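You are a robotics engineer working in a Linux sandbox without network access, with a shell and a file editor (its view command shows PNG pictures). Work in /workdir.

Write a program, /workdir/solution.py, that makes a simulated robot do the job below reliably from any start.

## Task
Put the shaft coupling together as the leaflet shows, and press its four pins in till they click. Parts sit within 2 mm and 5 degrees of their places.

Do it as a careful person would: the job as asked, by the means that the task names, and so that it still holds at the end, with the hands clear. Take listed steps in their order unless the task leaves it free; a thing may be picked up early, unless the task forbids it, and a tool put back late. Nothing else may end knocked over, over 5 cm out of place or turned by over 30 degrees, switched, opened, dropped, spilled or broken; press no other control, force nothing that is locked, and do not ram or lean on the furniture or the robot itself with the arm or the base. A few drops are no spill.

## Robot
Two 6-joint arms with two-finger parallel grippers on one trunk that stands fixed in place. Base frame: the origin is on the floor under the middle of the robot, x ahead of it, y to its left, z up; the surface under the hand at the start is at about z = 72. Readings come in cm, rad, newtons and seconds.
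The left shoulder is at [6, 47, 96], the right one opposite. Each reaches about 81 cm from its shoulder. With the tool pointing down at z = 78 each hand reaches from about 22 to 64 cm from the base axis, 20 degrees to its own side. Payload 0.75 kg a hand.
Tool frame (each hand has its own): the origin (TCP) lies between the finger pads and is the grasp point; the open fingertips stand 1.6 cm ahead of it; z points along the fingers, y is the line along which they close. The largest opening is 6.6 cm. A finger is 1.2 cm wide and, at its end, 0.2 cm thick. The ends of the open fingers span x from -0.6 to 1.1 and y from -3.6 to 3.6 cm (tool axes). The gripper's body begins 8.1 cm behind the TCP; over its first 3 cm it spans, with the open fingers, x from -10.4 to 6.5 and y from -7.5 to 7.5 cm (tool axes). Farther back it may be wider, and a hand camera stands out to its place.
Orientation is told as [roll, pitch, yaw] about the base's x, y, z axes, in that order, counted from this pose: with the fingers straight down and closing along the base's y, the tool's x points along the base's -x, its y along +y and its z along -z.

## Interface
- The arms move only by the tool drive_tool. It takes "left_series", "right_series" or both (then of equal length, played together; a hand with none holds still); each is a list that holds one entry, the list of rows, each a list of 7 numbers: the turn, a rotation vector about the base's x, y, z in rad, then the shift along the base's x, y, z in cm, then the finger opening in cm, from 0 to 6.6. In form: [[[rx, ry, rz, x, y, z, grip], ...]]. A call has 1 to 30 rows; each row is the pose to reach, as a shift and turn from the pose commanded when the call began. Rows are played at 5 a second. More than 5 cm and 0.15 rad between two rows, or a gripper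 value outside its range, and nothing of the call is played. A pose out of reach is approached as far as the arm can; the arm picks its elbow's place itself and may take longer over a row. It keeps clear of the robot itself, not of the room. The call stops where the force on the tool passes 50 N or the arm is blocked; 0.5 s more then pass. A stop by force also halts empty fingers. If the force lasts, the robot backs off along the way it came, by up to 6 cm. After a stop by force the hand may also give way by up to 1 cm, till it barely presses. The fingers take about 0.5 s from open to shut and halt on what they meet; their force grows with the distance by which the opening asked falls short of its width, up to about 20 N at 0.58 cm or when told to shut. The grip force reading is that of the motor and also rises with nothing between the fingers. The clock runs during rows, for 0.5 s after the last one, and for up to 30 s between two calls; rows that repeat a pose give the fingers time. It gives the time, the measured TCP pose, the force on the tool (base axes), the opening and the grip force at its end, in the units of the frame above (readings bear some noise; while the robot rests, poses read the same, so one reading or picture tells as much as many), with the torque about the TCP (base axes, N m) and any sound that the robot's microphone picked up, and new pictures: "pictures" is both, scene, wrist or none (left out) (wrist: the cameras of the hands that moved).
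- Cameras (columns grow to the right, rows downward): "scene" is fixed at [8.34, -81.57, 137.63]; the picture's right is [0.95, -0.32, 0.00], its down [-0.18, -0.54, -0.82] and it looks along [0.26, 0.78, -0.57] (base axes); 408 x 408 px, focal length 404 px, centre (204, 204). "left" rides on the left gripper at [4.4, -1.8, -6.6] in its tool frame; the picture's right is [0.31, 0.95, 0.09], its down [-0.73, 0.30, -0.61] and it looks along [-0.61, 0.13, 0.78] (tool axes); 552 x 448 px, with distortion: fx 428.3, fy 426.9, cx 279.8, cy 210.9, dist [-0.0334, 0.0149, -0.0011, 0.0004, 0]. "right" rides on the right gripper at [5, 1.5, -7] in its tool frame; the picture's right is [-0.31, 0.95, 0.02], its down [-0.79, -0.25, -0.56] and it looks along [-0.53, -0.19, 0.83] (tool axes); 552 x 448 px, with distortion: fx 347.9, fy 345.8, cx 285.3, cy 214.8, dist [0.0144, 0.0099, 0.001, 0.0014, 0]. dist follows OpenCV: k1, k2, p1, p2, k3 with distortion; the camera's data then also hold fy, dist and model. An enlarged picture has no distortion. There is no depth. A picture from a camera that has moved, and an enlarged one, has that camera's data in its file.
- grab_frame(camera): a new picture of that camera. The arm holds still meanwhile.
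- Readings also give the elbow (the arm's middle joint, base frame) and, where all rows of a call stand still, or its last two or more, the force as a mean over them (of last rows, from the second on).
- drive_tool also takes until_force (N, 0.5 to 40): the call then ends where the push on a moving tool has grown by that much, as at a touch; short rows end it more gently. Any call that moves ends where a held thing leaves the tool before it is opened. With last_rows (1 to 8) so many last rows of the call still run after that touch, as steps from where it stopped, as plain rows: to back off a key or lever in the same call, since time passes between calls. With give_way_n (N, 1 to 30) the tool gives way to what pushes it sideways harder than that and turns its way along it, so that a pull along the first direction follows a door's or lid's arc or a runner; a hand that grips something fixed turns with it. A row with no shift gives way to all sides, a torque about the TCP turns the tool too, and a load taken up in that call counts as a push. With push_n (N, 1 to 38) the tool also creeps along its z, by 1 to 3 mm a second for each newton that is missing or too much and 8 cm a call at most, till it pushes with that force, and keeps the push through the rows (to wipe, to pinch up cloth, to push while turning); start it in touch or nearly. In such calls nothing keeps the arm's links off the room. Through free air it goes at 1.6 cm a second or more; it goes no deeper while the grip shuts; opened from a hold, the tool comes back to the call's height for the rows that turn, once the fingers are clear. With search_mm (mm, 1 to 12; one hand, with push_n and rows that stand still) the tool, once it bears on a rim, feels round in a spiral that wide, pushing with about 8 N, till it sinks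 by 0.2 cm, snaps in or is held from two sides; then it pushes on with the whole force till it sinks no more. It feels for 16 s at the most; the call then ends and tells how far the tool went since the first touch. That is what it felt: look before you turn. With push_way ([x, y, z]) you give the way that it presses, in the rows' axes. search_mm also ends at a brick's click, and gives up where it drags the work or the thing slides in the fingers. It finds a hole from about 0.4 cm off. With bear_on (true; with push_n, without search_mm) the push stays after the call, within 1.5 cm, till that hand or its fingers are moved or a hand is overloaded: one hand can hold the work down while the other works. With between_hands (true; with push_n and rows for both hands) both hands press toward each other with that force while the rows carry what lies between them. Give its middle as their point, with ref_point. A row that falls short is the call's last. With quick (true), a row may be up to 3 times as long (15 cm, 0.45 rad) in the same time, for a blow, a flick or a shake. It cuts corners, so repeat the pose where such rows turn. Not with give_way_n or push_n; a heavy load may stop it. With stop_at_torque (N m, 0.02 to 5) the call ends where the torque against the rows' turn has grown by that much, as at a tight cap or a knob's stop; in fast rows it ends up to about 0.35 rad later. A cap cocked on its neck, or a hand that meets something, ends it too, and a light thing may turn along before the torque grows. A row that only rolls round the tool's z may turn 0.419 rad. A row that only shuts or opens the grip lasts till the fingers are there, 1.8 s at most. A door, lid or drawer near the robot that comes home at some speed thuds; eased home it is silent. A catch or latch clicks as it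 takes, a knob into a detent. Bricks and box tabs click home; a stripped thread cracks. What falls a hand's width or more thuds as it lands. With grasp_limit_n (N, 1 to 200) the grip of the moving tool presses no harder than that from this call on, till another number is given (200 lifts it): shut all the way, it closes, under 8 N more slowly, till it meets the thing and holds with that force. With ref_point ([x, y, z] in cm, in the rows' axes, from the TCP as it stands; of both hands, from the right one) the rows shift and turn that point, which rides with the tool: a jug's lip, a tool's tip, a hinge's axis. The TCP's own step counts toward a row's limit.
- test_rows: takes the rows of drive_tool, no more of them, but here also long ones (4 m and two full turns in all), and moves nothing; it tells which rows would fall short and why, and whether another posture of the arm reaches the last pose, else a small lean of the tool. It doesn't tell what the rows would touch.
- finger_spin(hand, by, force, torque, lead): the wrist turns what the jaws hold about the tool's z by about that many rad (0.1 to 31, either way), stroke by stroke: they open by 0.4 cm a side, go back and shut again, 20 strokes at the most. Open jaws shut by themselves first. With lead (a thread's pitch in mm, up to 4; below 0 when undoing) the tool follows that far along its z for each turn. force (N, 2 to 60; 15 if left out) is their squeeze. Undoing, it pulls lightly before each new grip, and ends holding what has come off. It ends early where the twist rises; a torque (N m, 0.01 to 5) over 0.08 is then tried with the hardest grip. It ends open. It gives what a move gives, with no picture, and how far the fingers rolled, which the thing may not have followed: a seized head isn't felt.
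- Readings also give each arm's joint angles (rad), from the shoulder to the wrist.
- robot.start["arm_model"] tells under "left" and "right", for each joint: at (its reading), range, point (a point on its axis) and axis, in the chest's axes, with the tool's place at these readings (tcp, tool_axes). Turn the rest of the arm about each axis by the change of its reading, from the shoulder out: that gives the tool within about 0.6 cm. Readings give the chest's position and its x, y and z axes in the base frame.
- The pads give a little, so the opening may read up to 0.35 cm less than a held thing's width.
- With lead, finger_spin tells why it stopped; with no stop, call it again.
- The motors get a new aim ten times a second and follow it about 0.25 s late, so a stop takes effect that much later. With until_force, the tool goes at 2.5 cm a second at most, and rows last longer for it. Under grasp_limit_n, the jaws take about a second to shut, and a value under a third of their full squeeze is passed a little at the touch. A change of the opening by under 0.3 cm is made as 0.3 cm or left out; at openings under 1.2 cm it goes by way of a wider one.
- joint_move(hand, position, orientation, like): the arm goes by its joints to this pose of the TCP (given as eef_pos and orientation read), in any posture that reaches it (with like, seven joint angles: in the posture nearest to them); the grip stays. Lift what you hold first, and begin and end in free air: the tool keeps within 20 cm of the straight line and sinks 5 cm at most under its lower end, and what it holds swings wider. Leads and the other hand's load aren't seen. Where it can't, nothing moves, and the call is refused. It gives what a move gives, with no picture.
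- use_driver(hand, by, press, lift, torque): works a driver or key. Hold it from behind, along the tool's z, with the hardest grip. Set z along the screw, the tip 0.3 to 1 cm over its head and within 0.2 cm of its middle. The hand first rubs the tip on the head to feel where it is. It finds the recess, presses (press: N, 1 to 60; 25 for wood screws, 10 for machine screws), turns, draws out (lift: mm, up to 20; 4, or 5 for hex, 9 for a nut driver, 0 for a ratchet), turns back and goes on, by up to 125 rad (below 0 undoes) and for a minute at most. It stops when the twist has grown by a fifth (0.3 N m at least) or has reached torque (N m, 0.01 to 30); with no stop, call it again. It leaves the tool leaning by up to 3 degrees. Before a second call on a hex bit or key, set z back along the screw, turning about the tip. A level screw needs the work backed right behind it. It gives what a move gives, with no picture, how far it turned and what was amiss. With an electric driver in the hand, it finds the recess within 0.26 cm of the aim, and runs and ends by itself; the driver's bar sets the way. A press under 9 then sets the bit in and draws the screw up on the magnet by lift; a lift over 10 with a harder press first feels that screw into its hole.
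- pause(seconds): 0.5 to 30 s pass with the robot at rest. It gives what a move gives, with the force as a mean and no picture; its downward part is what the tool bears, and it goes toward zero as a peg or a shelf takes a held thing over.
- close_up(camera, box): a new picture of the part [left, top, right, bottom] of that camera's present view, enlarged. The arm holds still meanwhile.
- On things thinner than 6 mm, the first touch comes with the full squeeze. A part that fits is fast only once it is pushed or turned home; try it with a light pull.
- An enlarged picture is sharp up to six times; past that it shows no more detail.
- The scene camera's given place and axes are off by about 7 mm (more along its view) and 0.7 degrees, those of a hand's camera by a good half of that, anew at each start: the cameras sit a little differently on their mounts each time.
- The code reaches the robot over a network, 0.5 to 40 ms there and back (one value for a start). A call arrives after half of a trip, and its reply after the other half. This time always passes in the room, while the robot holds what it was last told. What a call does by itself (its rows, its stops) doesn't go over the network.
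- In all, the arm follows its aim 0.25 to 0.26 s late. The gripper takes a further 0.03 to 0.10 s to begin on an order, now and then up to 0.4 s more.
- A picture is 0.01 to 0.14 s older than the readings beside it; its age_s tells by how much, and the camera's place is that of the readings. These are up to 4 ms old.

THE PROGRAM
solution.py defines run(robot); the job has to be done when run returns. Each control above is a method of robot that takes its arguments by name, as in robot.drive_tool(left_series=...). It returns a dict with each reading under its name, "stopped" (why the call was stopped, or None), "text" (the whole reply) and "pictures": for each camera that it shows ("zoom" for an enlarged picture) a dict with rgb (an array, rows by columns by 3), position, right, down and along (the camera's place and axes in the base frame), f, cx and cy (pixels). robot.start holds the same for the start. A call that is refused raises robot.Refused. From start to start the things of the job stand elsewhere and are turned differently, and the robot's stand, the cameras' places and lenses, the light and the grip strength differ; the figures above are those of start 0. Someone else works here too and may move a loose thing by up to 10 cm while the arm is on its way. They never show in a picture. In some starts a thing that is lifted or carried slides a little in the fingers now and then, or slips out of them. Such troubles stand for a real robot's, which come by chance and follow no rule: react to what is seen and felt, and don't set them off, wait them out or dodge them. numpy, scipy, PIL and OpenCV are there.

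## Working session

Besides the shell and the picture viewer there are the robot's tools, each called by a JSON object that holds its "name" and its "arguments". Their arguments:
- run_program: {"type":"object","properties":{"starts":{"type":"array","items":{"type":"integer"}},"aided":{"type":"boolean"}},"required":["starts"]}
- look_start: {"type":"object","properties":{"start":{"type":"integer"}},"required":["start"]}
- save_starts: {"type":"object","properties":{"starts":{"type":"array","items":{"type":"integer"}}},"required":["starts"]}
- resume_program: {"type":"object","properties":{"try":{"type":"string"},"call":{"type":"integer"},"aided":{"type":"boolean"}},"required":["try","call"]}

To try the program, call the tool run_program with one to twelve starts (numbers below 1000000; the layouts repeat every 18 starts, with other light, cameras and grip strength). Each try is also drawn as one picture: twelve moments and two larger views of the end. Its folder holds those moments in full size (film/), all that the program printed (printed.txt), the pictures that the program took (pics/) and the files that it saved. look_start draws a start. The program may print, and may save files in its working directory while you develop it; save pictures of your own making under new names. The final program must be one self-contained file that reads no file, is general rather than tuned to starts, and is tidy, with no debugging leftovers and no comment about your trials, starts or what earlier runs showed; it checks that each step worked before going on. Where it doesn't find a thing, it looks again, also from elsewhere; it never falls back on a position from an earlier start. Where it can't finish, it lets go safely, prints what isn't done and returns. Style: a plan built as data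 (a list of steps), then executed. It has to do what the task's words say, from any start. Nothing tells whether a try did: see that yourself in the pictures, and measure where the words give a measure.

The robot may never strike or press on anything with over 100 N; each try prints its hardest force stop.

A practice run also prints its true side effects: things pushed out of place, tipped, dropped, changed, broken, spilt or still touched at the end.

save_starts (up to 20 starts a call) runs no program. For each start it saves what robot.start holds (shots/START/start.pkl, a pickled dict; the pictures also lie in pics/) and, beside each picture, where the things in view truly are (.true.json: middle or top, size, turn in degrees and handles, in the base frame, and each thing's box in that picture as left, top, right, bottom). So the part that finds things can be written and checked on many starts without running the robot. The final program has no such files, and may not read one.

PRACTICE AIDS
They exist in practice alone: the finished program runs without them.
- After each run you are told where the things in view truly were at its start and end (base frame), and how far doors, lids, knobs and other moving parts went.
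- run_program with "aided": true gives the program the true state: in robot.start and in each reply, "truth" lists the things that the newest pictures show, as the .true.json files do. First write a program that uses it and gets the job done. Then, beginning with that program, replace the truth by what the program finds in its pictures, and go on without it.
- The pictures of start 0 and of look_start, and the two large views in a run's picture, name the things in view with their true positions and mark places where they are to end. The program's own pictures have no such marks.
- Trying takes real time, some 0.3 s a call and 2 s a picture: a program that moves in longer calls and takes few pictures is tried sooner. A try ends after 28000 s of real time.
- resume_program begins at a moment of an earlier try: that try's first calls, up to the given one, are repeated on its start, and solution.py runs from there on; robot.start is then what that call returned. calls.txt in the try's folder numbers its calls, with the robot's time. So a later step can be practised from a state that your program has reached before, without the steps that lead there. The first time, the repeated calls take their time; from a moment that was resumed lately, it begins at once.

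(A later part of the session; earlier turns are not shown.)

```bash
cd /workdir && wc -l src/*.py && cat src/g_job.py
```

```text
  130 src/a_geometry.py
  129 src/b_shapes.py
  192 src/c_vision.py
   52 src/d_chain.py
  215 src/e_arm.py
  104 src/f_hand.py
  475 src/g_job.py
 1297 total


# ---------------------------------------------------------------- the job

@dataclass(frozen=True)
class Grasp:
    """Where a part is taken (cm over its foot), with what opening, and with which squeezes in turn (N)."""
    height: float
    opening: float
    squeezes: tuple


@dataclass(frozen=True)
class Fit:
    """How a small part goes into the four holes of a large one."""
    part: Shape
    base: Shape
    proud: float  # how far its top stands over the face when it is home
    entry: float  # how deep it goes in lightly
    grip_depth: float  # how deep the fingers push it before they let go
    pushes: tuple  # the forces (N) with which they do so, each with the radius of its stirring
    swivel: float  # how far the hand may face away from the radius through the hole
    press_opening: float
    overshoot: float  # how far past its seat it is pressed unless it clicks


GRASPS = {BUSH: Grasp(1.15, 3.3, (4,)), PIN: Grasp(3.45, 3.2, (7, 200)),
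          HUB: Grasp(2.3, WIDE_OPEN, (200,)), HALF: Grasp(5.6, 4.0, (200,))}
BUSHES = Fit(BUSH, HALF, proud=0.3, entry=0.35, grip_depth=0.75, pushes=((3, 0.15), (10, 0.1), (17, 0.1)),
             swivel=0.9, press_opening=1.3, overshoot=0.28)
PINS = Fit(PIN, HUB, proud=1.2, entry=0.7, grip_depth=1.7, pushes=((3, 0.3), (8, 0.1)),
           swivel=0.55, press_opening=0.0, overshoot=0.4)
ENTRY = 0.7  # how deep a part has to be in or on another to be guided by it
HUB_SEAT = HALF_FACE + BUSHES.proud
TRAY_FLOOR = 0.4
EASY_REACH = 56.0  # from a shoulder, with the fingers straight down
ELBOW_ROOM = 29.5  # the least x of the coupling at which the hands get all round it
LOOKOUTS = [vec(x, y, 0) for x in (38, 50, 26) for y in (4, 20, 36, -4, -20, -36)]


class Job:
    """The work on the coupling. A step's method returns True once it has seen that the step is done."""

    def __init__(self, robot):
        state = dict(robot.start)
        self.hands = [Hand(robot, side, state) for side in ("left", "right")]
        self.parked = set()
        self.table, self.table_doubt = 72.0, 2.4
        self.places = {}
        self.trays = []
        self.top = HALF
        self.home = set()

    # ---- moving about

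    @property
    def clear(self):
        """The height at which things pass over the coupling."""
        return self.table + HUB_SEAT + HUB.height + 1.5

    def travel(self, hand, goal):
        """Take one hand to a pose, with the other one out of its way."""
        for other in self.hands:
            if other is not hand:
                self.park(other)
        self.parked.discard(hand)
        hand.travel(goal, self.clear + (GRASPS[hand.load.shape].height if hand.load else 0))

    def park(self, hand):
        if hand not in self.parked:
            hand.travel(hand_at(vec(30, 0.85 * hand.chain.shoulder[1], self.table + 26)), self.clear)
            self.parked.add(hand)

    def hover(self, hand, point, height, yaw, pitch):
        """Bring the fingertips to a height over a point, and as far back as the camera needs to see it."""
        for rise in height + np.arange(0, 10, 1.5):
            back = 0.45 * max(rise - 3, 0) + np.tan(pitch) * rise
            goal = hand_at(point + UP * rise - back * heading(yaw), yaw, pitch)
            if hand.has_room(goal):
                break
        self.travel(hand, goal)

    def nearest_hand(self, point):
        return min(self.hands, key=lambda hand: norm(point - hand.chain.shoulder))

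    # ---- finding things

    def in_reach(self, pose):
        return norm((pose.p - self.nearest_hand(pose.p).chain.shoulder)[:2]) < 72 and pose.p[0] < 64

    def foot_height(self, shape):
        return self.table + (0 if shape is HALF else HUB_SEAT if shape is self.top else TRAY_FLOOR)

    def scan(self, spot, shapes):
        """Look down at a spot on the table; notes and returns those of the shapes that are found there."""
        hand, target = self.nearest_hand(spot), vec(*spot[:2], self.table)
        eye = vec(np.clip(target[0] - 8, 22, 27), target[1], self.table + 36)
        pose = hand_at(eye, 0, np.arctan2(target[0] - eye[0], 36) + 0.05 + np.arcsin(hand.lens.pose.axis[0]))
        self.travel(hand, pose.moved(eye - pose(hand.lens.pose.p)))
        hand.grip(WIDE_OPEN)
        view = hand.view()
        hand.check_lens(view)
        found = []
        for shape in shapes:
            hidden = view.cover(*hand.hulls(0.3))
            if shape.redness and self.top in self.places:
                hidden |= view.cover(np.vstack(self.top.hulls(self.places[self.top], 1.0)))
            for guess in list(filter(self.in_reach, candidates(view, hidden, shape, self.foot_height(shape))))[:4]:
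                level = hand.level
                pose = hand.spot(shape, guess, 1.2, 2.5, least=0.68 if shape.redness else 0.5)
                if pose and self.in_reach(pose) and abs(pose.p[2] - guess.p[2]) < self.table_doubt:
                    self.places[shape] = pose
                    found.append(shape)
                    hand.placed(view)
                    if shape.redness:
                        self.trays.append(tray_outline(view, hidden, pose.p))
                    break
                hand.level = level
        return found

    def search(self, shape):
        """Find a part, beginning where one was last seen."""
        spots = LOOKOUTS
        if shape is self.top:
            self.home.clear()
        if shape in self.places:
            last = self.places[shape].p
            spots = [last] + sorted(LOOKOUTS, key=lambda spot: norm((spot - last)[:2]))
        if not any(self.scan(spot, [shape]) for spot in spots):
            raise Setback(f"no {shape.name} is to be found")
        return self.places[shape]

    def close_in(self, hand, shape):
        """Hover over a part with open fingers and see where it is; looks for it anew if it has been moved."""
        for _ in range(3):
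            guess = self.places[shape]
            yaw, top = hand.outward(guess.p), guess(UP * shape.face)
            pitch = max(norm((top - hand.chain.shoulder)[:2]) - EASY_REACH - 6, 0) / hand.chain.hand_length
            self.hover(hand, top, self.clear + 1.5 - top[2], yaw, min(pitch, 0.7))
            hand.grip(WIDE_OPEN)
            pose = hand.spot(shape, guess, 2.2, 1.5)
            if pose:
                self.places[shape] = pose
                return pose
            self.search(shape)
        raise Setback(f"the {shape.name} cannot be made out from close by")

    def empty_holes(self, hand, fit):
        base = self.close_in(hand, fit.base)
        filled = filled_holes(hand.placed(hand.last_view), base, fit.base.face, fit.part.radius - 0.25,
                              fit.proud + np.arange(0, 1.7, 0.1))
        log("filled", filled, true_state(hand.state))  # DEBUG
        return [hole for hole in range(4) if hole not in filled]

    # ---- handling things

    def take(self, hand, shape, yaw, pitch):
        """Close the fingers on a part that has just been seen from close by."""
        grasp, pose = GRASPS[shape], self.places[shape]
        hand.slide(hand_at(pose(UP * (shape.height + 2.5)), yaw, pitch), pace=2.0)
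        hand.go(hand_at(pose(UP * (shape.height + 0.8)), yaw, pitch))
        pose = hand.see(shape, pose, 1.0)
        hand.grip(grasp.opening)
        hand.go(hand_at(pose(UP * (shape.height + 0.4)), yaw, pitch))
        hand.settle(hand_at(pose(UP * grasp.height), yaw, pitch), within=0.1)
        hand.load = Load(shape, hand.tool.inverse @ pose, pose, hand.level)
        for squeeze in grasp.squeezes:
            hand.grip(0, squeeze)
        log("took", shape.name, hand.width, hand.load.seat.p, hand.load.seat.axis)  # DEBUG
        hand.check_width()

    def release(self, hand):
        """Let go and draw the fingers off."""
        hand.relax()
        shape, hand.load = hand.load.shape, None
        hand.grip(shape.grip_width + 1.0)
        if shape is HUB:
            hand.trim = np.zeros(6)
        hand.slide(hand.tool.moved(UP * (shape.height - GRASPS[shape].height + 1.0)), pace=0.5)

    def put_back(self, hand):
        """Stand a held part where it was taken from."""
        load = hand.load
        if hand.width < 0.6:
            hand.load = None
            return
        hand.level = load.level
        goal = load.origin @ load.seat.inverse
        if load.shape is not self.top and norm(goal.p - hand.tool.p) > 0.5:
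            self.travel(hand, goal.moved(UP * 2.5))
            hand.go(goal.moved(UP * 0.4))
            hand.go(goal.moved(UP * 0.4))
            hand.slide(goal.moved(-UP * 0.1))
        self.release(hand)

    def mouth(self, fit, hole, height=0.0):
        """The point at a height over a hole."""
        return self.places[fit.base](hole_offset(hole) + UP * (fit.base.face + height))

    def stance(self, hand, fit, hole, pitches, spare=1.5):
        """The yaw and pitch with which a hand can work at a hole."""
        point = self.mouth(fit, hole, fit.part.height)
        radius = bearing(point - self.places[fit.base].p)
        yaws = hand.outward(point) + vec(*sorted(np.linspace(-2.4, 2.4, 25), key=abs))
        return hand.stance(point, yaws[np.abs(wrap(yaws - radius, np.pi)) < fit.swivel], pitches, spare)

    def approach(self, hand, fit, hole, yaw, pitch, overhang=0.0):
        """Go to where the whole base is in view on the way to a hole, and see it afresh."""
        height = fit.base.height - fit.base.face + overhang + 1.5
        self.hover(hand, (self.mouth(fit, hole) + self.places[fit.base](UP * fit.base.face)) / 2, height, yaw, pitch)
        self.places[fit.base] = hand.see(fit.base, self.places[fit.base], 1.5)

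    def insert(self, hand, fit, hole, yaw, pitch):
        """Set the held part into a hole, as deep as the grip can push it."""
        def over(height):
            return hand.carrying(self.mouth(fit, hole, height), yaw, pitch)

        self.approach(hand, fit, hole, yaw, pitch, GRASPS[fit.part].height)
        hand.go(over(4.0))
        for attempt in range(3):
            hand.slide(over(1.0), pace=1.0)
            if attempt:
                hand.grip(0, GRASPS[fit.part].squeezes[-1])
            hand.go(over(0.9))
            hand.check_load()
            self.places[fit.base] = hand.see(fit.base, self.places[fit.base], 0.5)
            hand.grip(0)
            hand.settle(over(0.2), hand.load.seat.p)
            if hand.work_in(over(0.2), over(-fit.entry)):
                break
        else:
            raise Setback(f"the {fit.part.name} does not enter its hole")
        for force, radius in fit.pushes:
            hand.slide(over(-fit.grip_depth), -force * UP)
            hand.stir(over(-fit.grip_depth), radius, -force * UP)
            log("pushed", hand.above(over(0)), true_state(hand.state))  # DEBUG
            if hand.above(over(-fit.grip_depth)) < 0:
                break
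        log("inserted", hand.above(over(0)), true_state(hand.state))  # DEBUG
        self.release(hand)
        log("released", true_state(hand.state))  # DEBUG

    def press(self, hand, fit, hole):
        """Press the part in a hole with the fingertips, and note it if it goes home."""
        def at(z):
            return hand_at(self.mouth(fit, hole, z + 0.55 * np.sin(pitch)), yaw, pitch)

        yaw, pitch = self.stance(hand, fit, hole, pitches_from(0), spare=0.8)
        top = fit.part.height - ENTRY
        hand.grip(4.5)
        self.approach(hand, fit, hole, yaw, pitch)
        hand.go(at(max(top + 1.2, 3.5)))
        hand.go(at(top + 1.1))
        self.places[fit.base] = hand.see(fit.base, self.places[fit.base], 0.5)
        hand.grip(fit.press_opening)
        hand.settle(at(top + 0.6))
        hand.slide(at(top - 0.2), start=at(top + 0.6))
        clicks = hand.clicks
        *drift, short = hand.press(at(fit.proud - fit.overshoot)) - UP * fit.overshoot
        hand.slide(hand.tool.moved(UP * 3), pace=1.0)
        if hand.clicks > clicks or norm(drift) < 0.5 and -0.8 < short < -0.1:
            self.home.add(hole)
        log("pressed", hole, np.degrees(pitch), vec(*drift, short), hand.clicks - clicks, true_state(hand.state))  # DEBUG

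    def seat_hub(self, hand, half):
        """Turn the held hub on the shaft till its holes are over the bushes, set it down on them and let go."""
        def over(height, spin=0.0):
            return Pose(half(UP * height), turn(UP * (bearing(hand.held.R[:, 0]) + spin))) @ hand.load.seat.inverse

        hand.slide(over(HUB_SEAT + 0.4), pace=0.15)
        for _ in range(3):
            hand.check_load()
            log("hub turn", np.degrees(misalignment(hand.held, half)), true_state(hand.state))  # DEBUG
            if abs(misalignment(hand.held, half)) < 0.015:
                break
            hand.slide(over(HUB_SEAT + 0.4, -misalignment(hand.held, half)))
        hand.work_in(hand.tool, over(HUB_SEAT - 0.1), radii=(0.15,))
        hand.slide(over(HUB_SEAT - 0.6), -3 * UP)
        log("hub short", hand.above(over(HUB_SEAT)), true_state(hand.state))  # DEBUG
        if abs(hand.above(over(HUB_SEAT))) > 0.5:
            self.home.clear()
            raise Setback("the hub does not come to rest on the bushes")
        self.places[HUB], self.top, self.home = hand.held, HUB, set()
        self.release(hand)

    def work_spot(self, gain):
        """A place that both hands reach and to which the coupling can slide straight without meeting a tray."""
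        def depth_in(corners, points):
            hull = cv2.convexHull(corners[:, :2].astype(np.float32))
            return np.array([cv2.pointPolygonTest(hull, (float(x), float(y)), True) for x, y, _ in points])

        def stretch(point):
            farthest = max(norm((point - hand.chain.shoulder)[:2]) for hand in self.hands)
            return max(farthest - EASY_REACH, 0) + 2 * max(ELBOW_ROOM - point[0], 0)

        here = self.places[self.top].p
        known_table = np.vstack([*self.trays, here + HALF.radius * CIRCLE])
        spots = [here + vec(x, y, 0) for x in range(-24, 12) for y in range(-20, 21)]
        for spot in sorted(spots, key=lambda spot: stretch(spot) + 0.15 * norm(spot - here)):
            path = np.linspace(here, spot, 12)
            gaps = [-depth_in(tray, path) for tray in self.trays]
            if depth_in(known_table, [spot])[0] > 1.5 and all(gap.min() >= min(gap[0], 5.0) for gap in gaps):
                return spot if stretch(spot) < stretch(here) - gain else None
        return None

    def drag(self, hand, shift):
        """Slide what the fingers hold over the table, pulling only as hard as it takes."""
        start, way, pull = hand.tool, unit(shift), 2.0
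        for _ in range(30):
            done = (hand.tool.p - start.p) @ way
            if done > norm(shift) - 0.7:
                break
            stride = min(2.5, norm(shift) - done)
            hand.slide(start.moved((done + stride) * way), pull * way, 0.5, start=start.moved(done * way))
            lag = done + stride - (hand.tool.p - start.p) @ way
            log("drag", pull, lag, twist(start, hand.tool), true_state(hand.state))  # DEBUG
            pull = np.clip(pull + 0.6 * lag, 0, 16)

    # ---- steps

    def survey(self):
        for spot in LOOKOUTS[:6]:
            self.scan(spot, [shape for shape in (HALF, HUB, BUSH, PIN) if shape.redness or shape not in self.places])
        for shape in (HALF, HUB, BUSH, PIN):
            if shape not in self.places:
                self.search(shape)
        self.table = np.median([pose.p[2] - self.foot_height(shape) + self.table for shape, pose in self.places.items()])
        self.table_doubt = 1.3
        log("table", self.table, trays=(self.trays, self.places))  # DEBUG
        return True

    def bring_near(self, gain=1.5):
        """Slide the coupling half to where both hands reach it, if that brings it `gain` cm nearer."""
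        if self.top is not HALF or self.work_spot(gain) is None:
            return True
        hand = self.nearest_hand(self.places[HALF].p)
        here = self.close_in(hand, HALF).p
        spot = self.work_spot(0.0)
        log("work spot", here, spot)  # DEBUG
        if spot is None:
            return True
        yaw, pitch = hand.outward(here), 0.0
        for end in (spot, here):
            yaw, pitch = hand.stance(end + UP * GRASPS[HALF].height, (yaw, 0.0), pitches_from(pitch))
        self.take(hand, HALF, yaw, pitch)
        self.drag(hand, spot - here)
        self.places[HALF] = Pose(hand.held.p)
        self.release(hand)
        return norm(self.places[HALF].p - spot) < 2

    def set_in(self, fit, count):
        """Fetch a part and set it into a hole, unless `count` holes are filled already."""
        hand = self.nearest_hand(self.places[fit.part].p)
        empty = self.empty_holes(hand, fit)
        if 4 - len(empty) >= count:
            return True
        if self.top is HALF and self.work_spot(3.5) is not None:
            self.bring_near()
            empty = self.empty_holes(hand, fit)
        hole = max(empty, key=lambda hole: norm(self.mouth(fit, hole) - hand.chain.shoulder))
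        pitch, level = self.stance(hand, fit, hole, pitches_from(0))[1], hand.level
        if self.nearest_hand(self.search(fit.part).p) is not hand:
            return False
        tip = self.close_in(hand, fit.part)(UP * GRASPS[fit.part].height)
        pick_yaw, pitch = hand.stance(tip, (hand.outward(tip), 0.0), pitches_from(pitch))
        yaw, pitch = self.stance(hand, fit, hole, [pitch], spare=1.0)
        log("stance", hole, np.degrees([pick_yaw, yaw, pitch]))  # DEBUG
        self.take(hand, fit.part, pick_yaw, pitch)
        hand.level = level
        self.insert(hand, fit, hole, yaw, pitch)
        return 5 - len(empty) >= count

    def press_home(self, fit):
        hand = self.nearest_hand(self.places[fit.base].p)
        if self.empty_holes(hand, fit):
            self.set_in(fit, 4)
            return False
        for hole in set(range(4)) - self.home:
            self.press(hand, fit, hole)
        return len(self.home) == 4

    def mount_hub(self):
        if self.top is HUB:
            return True
        if len(self.home) < 4 and not self.press_home(BUSHES):
            return False
        hand = self.nearest_hand(self.places[HUB].p)
        hub = self.close_in(hand, HUB)
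        half = self.close_in(hand, HALF)
        if self.work_spot(3.5) is not None:
            self.bring_near()
            half = self.close_in(hand, HALF)
        tip, over_shaft = hub(UP * GRASPS[HUB].height), half(UP * (HALF.height + GRASPS[HUB].height + 0.3))
        yaw, pitch = hand.stance(over_shaft, [hand.outward(half.p)], pitches_from(0))
        square = hand.outward(tip) + wrap(yaw + misalignment(hub, half) - hand.outward(tip), QUARTER)
        pick_yaw, pitch = hand.stance(tip, (square, wrap(square, QUARTER)), pitches_from(pitch))
        hand.settle(hand_at(over_shaft, yaw, pitch), within=0.2)
        half = self.places[HALF] = hand.see(HALF, half)
        level = hand.level
        if norm(self.close_in(hand, HUB).p - hub.p) > 2:
            return False
        self.take(hand, HUB, pick_yaw, pitch)
        hand.check_load()
        hand.level = level
        quarters = np.round((bearing(hand.load.origin.R[:, 0]) + yaw - pick_yaw - bearing(half.R[:, 0])) / QUARTER)

        def over(height):
            return half @ Pose(UP * height, turn(UP * quarters * QUARTER)) @ hand.load.seat.inverse

        self.travel(hand, over(HALF.height + 3))
        hand.go(over(HALF.height + 1.5))
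        hand.go(over(HALF.height + 1))
        hand.check_load()
        hand.settle(over(HALF.height + 0.3), hand.load.seat.p)
        if not hand.work_in(over(HALF.height + 0.3), over(HALF.height - ENTRY)):
            raise Setback("the hub does not go onto the shaft")
        for attempt in range(3):
            if attempt:
                self.take(hand, HUB, yaw, pitch)
            self.seat_hub(hand, half)
            hub = self.places[HUB] = hand.see(HUB, self.places[HUB])
            log("hub on half", half.inverse(hub.p), np.degrees(misalignment(hub, half)), true_state(hand.state))  # DEBUG
            if abs(misalignment(hub, half)) < 0.04:
                break
        return True

    def clear_hands(self):
        for hand in self.hands:
            self.park(hand)
        return True

    def recover(self):
        """After a setback: stop pushing and stand what is held back in its place."""
        for hand in self.hands:
            if norm(hand.force):
                hand.relax()
            if hand.load:
                self.put_back(hand)


@dataclass(frozen=True)
class Step:
    aim: str
    action: object
    arguments: tuple = ()


PLAN = [
    Step("find the parts", Job.survey),
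    Step("bring the coupling half within reach of both hands", Job.bring_near),
    *(Step(f"set bush {count} into the coupling half", Job.set_in, (BUSHES, count)) for count in (1, 2, 3, 4)),
    Step("press the bushes home", Job.press_home, (BUSHES,)),
    Step("put the hub on the shaft, its holes over the bushes", Job.mount_hub),
    *(Step(f"set pin {count} into the hub", Job.set_in, (PINS, count)) for count in (1, 2, 3, 4)),
    Step("press the pins in till they click", Job.press_home, (PINS,)),
    Step("take the hands away", Job.clear_hands),
]


def run(robot):
    job = Job(robot)
    for index, step in enumerate(PLAN):
        for _ in range(7):
            log("=====", step.aim)  # DEBUG
            try:
                job.recover()
                if step.action(job, *step.arguments):
                    break
            except (Setback, robot.Refused) as trouble:
                print(f"{step.aim}: {trouble}")
                log("SETBACK", trouble, true_state(job.hands[0].state))  # DEBUG
        else:
            print("Not done:", "; ".join(step.aim for step in PLAN[index:]))
            return
    print("clicks", sum(h.clicks for h in job.hands), "time", job.hands[0].state["time"])  # DEBUG
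```

```bash
cd /workdir && cat src/e_arm.py src/f_hand.py
```

```text
NO_FORCE = np.zeros(3)
WIDE_OPEN = 6.6


class Setback(Exception):
    """Something did not go as meant; the step has to look afresh and try again."""


def hand_at(tip, yaw=0.0, pitch=0.0):
    """The tool pose with its fingertips at a point; it faces along `yaw`, and `pitch` points the fingers that way."""
    R = turn(UP * yaw) @ turn(vec(0, -pitch, 0)) @ FINGERS_DOWN
    return Pose(tip - R @ TIP, R)


def pitches_from(least):
    """Pitches to try: forward from one on, which reaches farther, then backward, which clears the robot's body."""
    return np.r_[least:0.8:0.04, least - 0.08:-0.5:-0.08]


class Arm:
    """One arm: follows poses and forces in spite of its soft, sticky joints."""
    STIFFNESS = vec(4300, 26500, 22700, 1040, 3700, 1040)  # N cm per rad
    FRICTION = vec(0.0053, 0.0031, 0.0078, 0.0015, 0.0012, 0.0049)  # rad of lag without load
    GEAR_LOSS = vec(0, 0.5, 0, 0, 0, 0)  # share of a joint's load that adds to its friction
    LEAST_STEP = 0.0015  # rad from which on a joint's whole friction is made up for

    def __init__(self, robot, side, state):
        self.robot, self.side, self.state = robot, side, state
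        self.chain = Chain(state["arm_model"][side], vec(*state["chest position"]))
        self.command = self.joints
        self.opening = min(self.width, WIDE_OPEN)
        self.level = np.eye(3)
        self.trim = np.zeros(6)
        self.force = NO_FORCE
        self.clicks = 0

    def sensed(self, name):
        return self.state[f"{self.side}_{name}"]

    @property
    def width(self):
        return self.sensed("gripper_width")

    @property
    def reading(self):
        return Pose(vec(*self.sensed("eef_pos")),
                    Rotation.from_euler("xyz", self.sensed("orientation")).as_matrix() @ FINGERS_DOWN)

    @property
    def joints(self):
        return self.chain.solve(self.reading, vec(*self.sensed("joint angles"))[self.chain.used])

    @property
    def tool(self):
        """The tool's pose, freed of the tilt error that the camera has found in the readings."""
        reading = self.reading
        return Pose(reading.p, self.level @ reading.R)

    def as_read(self, goal):
        return Pose(goal.p, self.level.T @ goal.R)

    def spare_reach(self, goal):
        return self.chain.spare_reach(self.as_read(goal))

    def series(self, poses):
        """The rows that lead from the present command through poses, as the robot's controls take them."""
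        moves = [twist(self.chain.forward(self.command)[0], pose) for pose in poses]
        return {f"{self.side}_series": [[np.r_[move[3:], move[:3], self.opening].tolist() for move in moves]]}

    def has_room(self, goal):
        """Whether the hand stays well clear of the robot's body at a pose."""
        reply = self.robot.test_rows(**self.series([self.as_read(goal).moved(vec(-1.3, 0, -0.3))]))
        if "every row" not in reply["text"]: log("room", goal.p, reply["text"])  # DEBUG
        return "body" not in reply["text"]

    def stance(self, tip, yaws, pitches, spare=1.5):
        """The first of the pitches, and with it the first of the yaws, at which the fingertips get to a point."""
        for pitch in pitches:
            for yaw in yaws:
                if self.spare_reach(hand_at(tip, yaw, pitch)) > spare and self.has_room(hand_at(tip, yaw, pitch)):
                    return yaw, pitch
        raise Setback(f"the {self.side} hand cannot reach {tip.round()}")

    def outward(self, point):
        """The bearing of a point from the shoulder."""
        return bearing(point - self.chain.shoulder)

    def joints_for(self, goal, near):
        return self.chain.solve(self.chain.within_reach(self.as_read(goal)), near)

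    def aim(self, q, step, force=NO_FORCE):
        """The command that brings the joints to q, coming by `step`, while the fingertips exert a force."""
        tool, jacobian = self.chain.forward(q)
        sag = vec(0, 0.003 + 4.9e-4 * jacobian[2, 1], 3.2e-4 * jacobian[2, 2], 0, 0, 0)
        load = sag + jacobian.T @ np.r_[force, np.cross(tool.R @ TIP, force)] / self.STIFFNESS
        friction = self.FRICTION + self.GEAR_LOSS * np.abs(load)
        return q + self.trim + load + friction * np.clip(step / self.LEAST_STEP, -1, 1)

    def note(self, reply, command):
        self.state.update(reply)
        self.command = command
        self.clicks += any(sound in str(reply.get("heard")) for sound in ("snap", "click"))
        if reply.get("heard"): log("heard", reply["heard"])  # DEBUG
        if reply["stopped"]:
            self.command, self.force = self.joints, NO_FORCE
            raise Setback(reply["stopped"])

    def go(self, goal):
        """Move a short way through free air."""
        start = self.joints
        q = self.joints_for(goal, start)
        command = np.clip(self.aim(q, q - start), *self.chain.limits.T)
        pose = self.chain.forward(command)[0]
        like = np.zeros(len(self.chain.used))
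        like[self.chain.used] = command
        self.note(self.robot.joint_move(
            hand=self.side, position=pose.p.tolist(), like=like.tolist(),
            orientation=Rotation.from_matrix(pose.R @ FINGERS_DOWN).as_euler("xyz").tolist()), command)
        self.force = NO_FORCE
        self.trim = 0.97 * self.trim + 0.25 * np.clip(q - self.joints, -0.02, 0.02)

    def settle(self, goal, point=TIP, within=0.06):
        """Go to a pose again and again until a point that rides with the tool is where it should be."""
        for attempt in range(10):
            self.go(goal)
            miss = self.tool(point) - goal(point)
            if attempt > 2: log("settle", attempt, miss, "spare", round(self.spare_reach(goal), 1), 1000 * (self.joints - self.joints_for(goal, self.joints)))  # DEBUG
            if norm(miss * (1, 1, 0.4)) < within + 0.015 * attempt:
                return
        raise Setback("the hand does not get to its place")

    def play(self, commands, **options):
        """Command a list of joint angles, in rows no longer than the robot takes."""
        path = [self.command]
        for q in commands:
            move = twist(self.chain.forward(path[-1])[0], self.chain.forward(q)[0])
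            path += list(np.linspace(path[-1], q, 2 + int(max(norm(move[:3]) / 4.5, norm(move[3:]) / 0.135)))[1:])
        for first in range(1, len(path), 30):
            batch = path[first:first + 30]
            series = self.series([self.chain.forward(q)[0] for q in batch])
            self.note(self.robot.drive_tool(**series, **options), batch[-1])

    def follow(self, poses, force):
        """Pass through poses, a row for each, while the force at the fingertips goes over to a new one."""
        q, step, commands = self.joints, np.zeros(6), []
        for count, pose in enumerate(poses, 1):
            before, q = q, self.joints_for(pose, q)
            step = np.clip(step + q - before, -self.LEAST_STEP, self.LEAST_STEP)
            commands.append(self.aim(q, step, self.force + (force - self.force) * count / len(poses)))
        self.force = force
        self.play(commands + commands[-1:])

    def slide(self, goal, force=NO_FORCE, pace=0.2, start=None):
        """Move in a straight line, `pace` cm a row, and end with a force at the fingertips."""
        start = start or self.tool
        move = twist(start, goal)
        count = int(np.ceil(max(norm(move[:3]) / pace, norm(move[3:]) / min(0.15 * pace, 0.11),
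                                norm(force - self.force) / 1.5, 2)))
        self.follow([start.moved(*np.split(share * move, 2)) for share in np.linspace(0, 1, count + 1)[1:]], force)

    def stir(self, goal, radius, force):
        """Go round a pose in a level spiral, out to a radius and back in."""
        shares = np.linspace(0, 1, 19)[1:]
        reaches = radius * np.minimum(1.5 * np.sin(np.pi * shares), 1)
        self.follow([goal.moved(shift) for shift in reaches[:, None] * heading(5 * np.pi * shares)], force)

    def above(self, goal):
        """How far the fingertips are over where they would be at a pose."""
        return self.tool(TIP)[2] - goal(TIP)[2]

    def work_in(self, start, goal, radii=(0.1, 0.2, 0.3)):
        """Come down lightly and stir where something catches; tells whether the goal was reached."""
        self.slide(goal, -2 * UP, 0.12, start)
        for radius in radii:
            log("work in", radius, self.tool(TIP) - goal(TIP), true_state(self.state))  # DEBUG
            if self.above(goal) < 0.15:
                return True
            self.stir(goal, radius, -3 * UP)
        log("work in", "end", self.tool(TIP) - goal(TIP), true_state(self.state))  # DEBUG
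        return self.above(goal) < 0.25

    def press(self, goal):
        """Push down ever harder till something clicks, the goal is reached or the fingertips slide aside."""
        force, clicks = 3.0, self.clicks
        while force < 31 and self.clicks == clicks:
            before = self.above(goal)
            self.slide(goal.moved(UP * (before - 0.25)), -force * UP)
            log("press", force, self.tool(TIP) - goal(TIP), "F", self.sensed("force"), true_state(self.state))  # DEBUG
            if self.above(goal) < 0 or norm((self.tool(TIP) - goal(TIP))[:2]) > 0.6:
                break
            if before - self.above(goal) < 0.15:
                force += 4.0 if force < 15 else 2.5
        miss = self.tool(TIP) - goal(TIP)
        self.relax()
        return miss

    def relax(self):
        """Stop pushing."""
        self.slide(self.tool)

    def travel(self, goal, height):
        """Rise till the fingertips are at a height, cross over, and come down at the goal."""
        for end in (self.tool, goal):
            over = end.moved(UP * max(height - end(TIP)[2], 0))
            move = twist(self.tool, over)
            if norm(move[:3]) > 1 or norm(move[3:]) > 0.1:
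                self.slide(over, pace=2.5)
        self.go(goal)

    def grip(self, opening, squeeze=200):
        if opening != self.opening or opening == 0:
            self.opening = opening
            self.play([self.command] * 3, grasp_limit_n=squeeze)


# ---------------------------------------------------------------- hands

@dataclass
class Load:
    """A part in the fingers: how it sits in the tool frame, where it stood, and the level found there."""
    shape: Shape
    seat: Pose
    origin: Pose
    level: np.ndarray


class Hand(Arm):
    """An arm with its camera and what its fingers hold."""

    def __init__(self, robot, side, state):
        super().__init__(robot, side, state)
        self.lens = View(robot.grab_frame(camera=side)["pictures"][side], self.reading.inverse)
        self.lens_score = 0.5
        self.last_view = self.load = None

    def view(self, point=None, radius=None):
        """A new picture: whole, or enlarged round a point."""
        if point is None:
            picture = self.robot.grab_frame(camera=self.side)["pictures"][self.side]
        else:
            local = self.tool.inverse(point)
            half = np.clip(radius * self.lens.scale(local) / self.lens.size[1], 1 / 12, 0.49) * self.lens.size
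            middle = np.clip(self.lens.project(local), half, self.lens.size - half)
            box = np.round([*(middle - half), *(middle + half)]).astype(int).tolist()
            picture = self.robot.close_up(camera=self.side, box=box)["pictures"]["zoom"]
        return self.placed(View(picture))

    def placed(self, view):
        view.pose = self.tool @ self.lens.pose
        return view

    @property
    def held(self):
        """The pose of the load."""
        return self.tool @ self.load.seat

    def hulls(self, margin=0.08):
        """The fingers and their load, which hide what lies behind them."""
        load = self.load.shape.hulls(self.held) if self.load else []
        return Fingers(self.width).hulls(self.tool, margin) + load

    def check_lens(self, view):
        """Learn from the open fingertips in a picture how the camera sits."""
        if self.lens_score < 0.92:
            pose, score = match(view, Fingers(self.width), self.tool, view.cover(), 1.3, 1.3, tilt=0.006)
            log("lens", self.side, round(score, 2), (self.tool.inverse @ pose).p)  # DEBUG
            if score > self.lens_score:
                self.lens.pose, self.lens_score = pose.inverse @ view.pose, score
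                self.placed(view)

    def spot(self, shape, guess, across, along, least=0.42):
        """The pose of an upright part near a guess, or None. What it shows of the vertical levels the readings."""
        view = self.last_view = self.view(guess(shape.middle), 1.15 * shape.extent + across)
        hidden = view.cover(*self.hulls())
        if across > 0.5:
            pose, score = match(view, shape, guess, hidden, across, along, spin=True)
        else:
            pose, score = refine(view, shape, guess, hidden, across / 2, 0.012)
        lean = swing(pose.axis, UP)
        log("spot", shape.name, round(score, 2), pose.p, "off", pose.p - guess.p, "lean", np.degrees(lean[:2]), pic=(view, shape, pose))  # DEBUG
        if score < least or norm(lean) > 0.22:
            return None
        seen = self.tool.inverse @ pose
        self.level = turn(lean) @ self.level
        return self.tool @ seen

    def see(self, shape, guess, doubt=0.6):
        """The pose of a part that should be within `doubt` cm of a guess."""
        pose = self.spot(shape, guess, doubt, doubt) or self.spot(shape, guess, doubt + 1, doubt)
        if pose is None:
            raise Setback(f"the {shape.name} is not where it was")
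        return pose

    def check_width(self):
        if abs(self.width - self.load.shape.grip_width) > 0.55:
            raise Setback(f"the {self.load.shape.name} is not in the fingers")

    def check_load(self):
        """See how the held part sits in the fingers now."""
        self.check_width()
        shape, guess = self.load.shape, self.held
        view = self.view(guess(shape.middle), 1.15 * shape.extent + 0.8)
        hidden = view.cover(*Fingers(self.width).hulls(self.tool))
        if shape is BUSH:
            guess = guess.moved(0, guess.axis * (bearing(self.tool.R[:, 1] @ guess.R) - QUARTER))
        model = SquashedBush(self.width) if shape is BUSH else shape
        pose, score = match(view, model, guess, hidden, 0.5, 0.4, spin=True)
        log("load", shape.name, round(score, 2), (self.tool.inverse @ pose).p, (self.tool.inverse @ pose).axis, self.width, pic=(view, shape, pose))  # DEBUG
        if score < 0.2:
            raise Setback(f"the {shape.name} sits badly in the fingers")
        self.load.seat = self.tool.inverse @ pose

    def carrying(self, foot, yaw, pitch):
        """The tool pose that holds the load upright with its foot at a point."""
        R = hand_at(foot, yaw, pitch).R
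        R = turn(swing(R @ self.load.seat.axis, UP)) @ R
        return Pose(foot - R @ self.load.seat.p, R)
```

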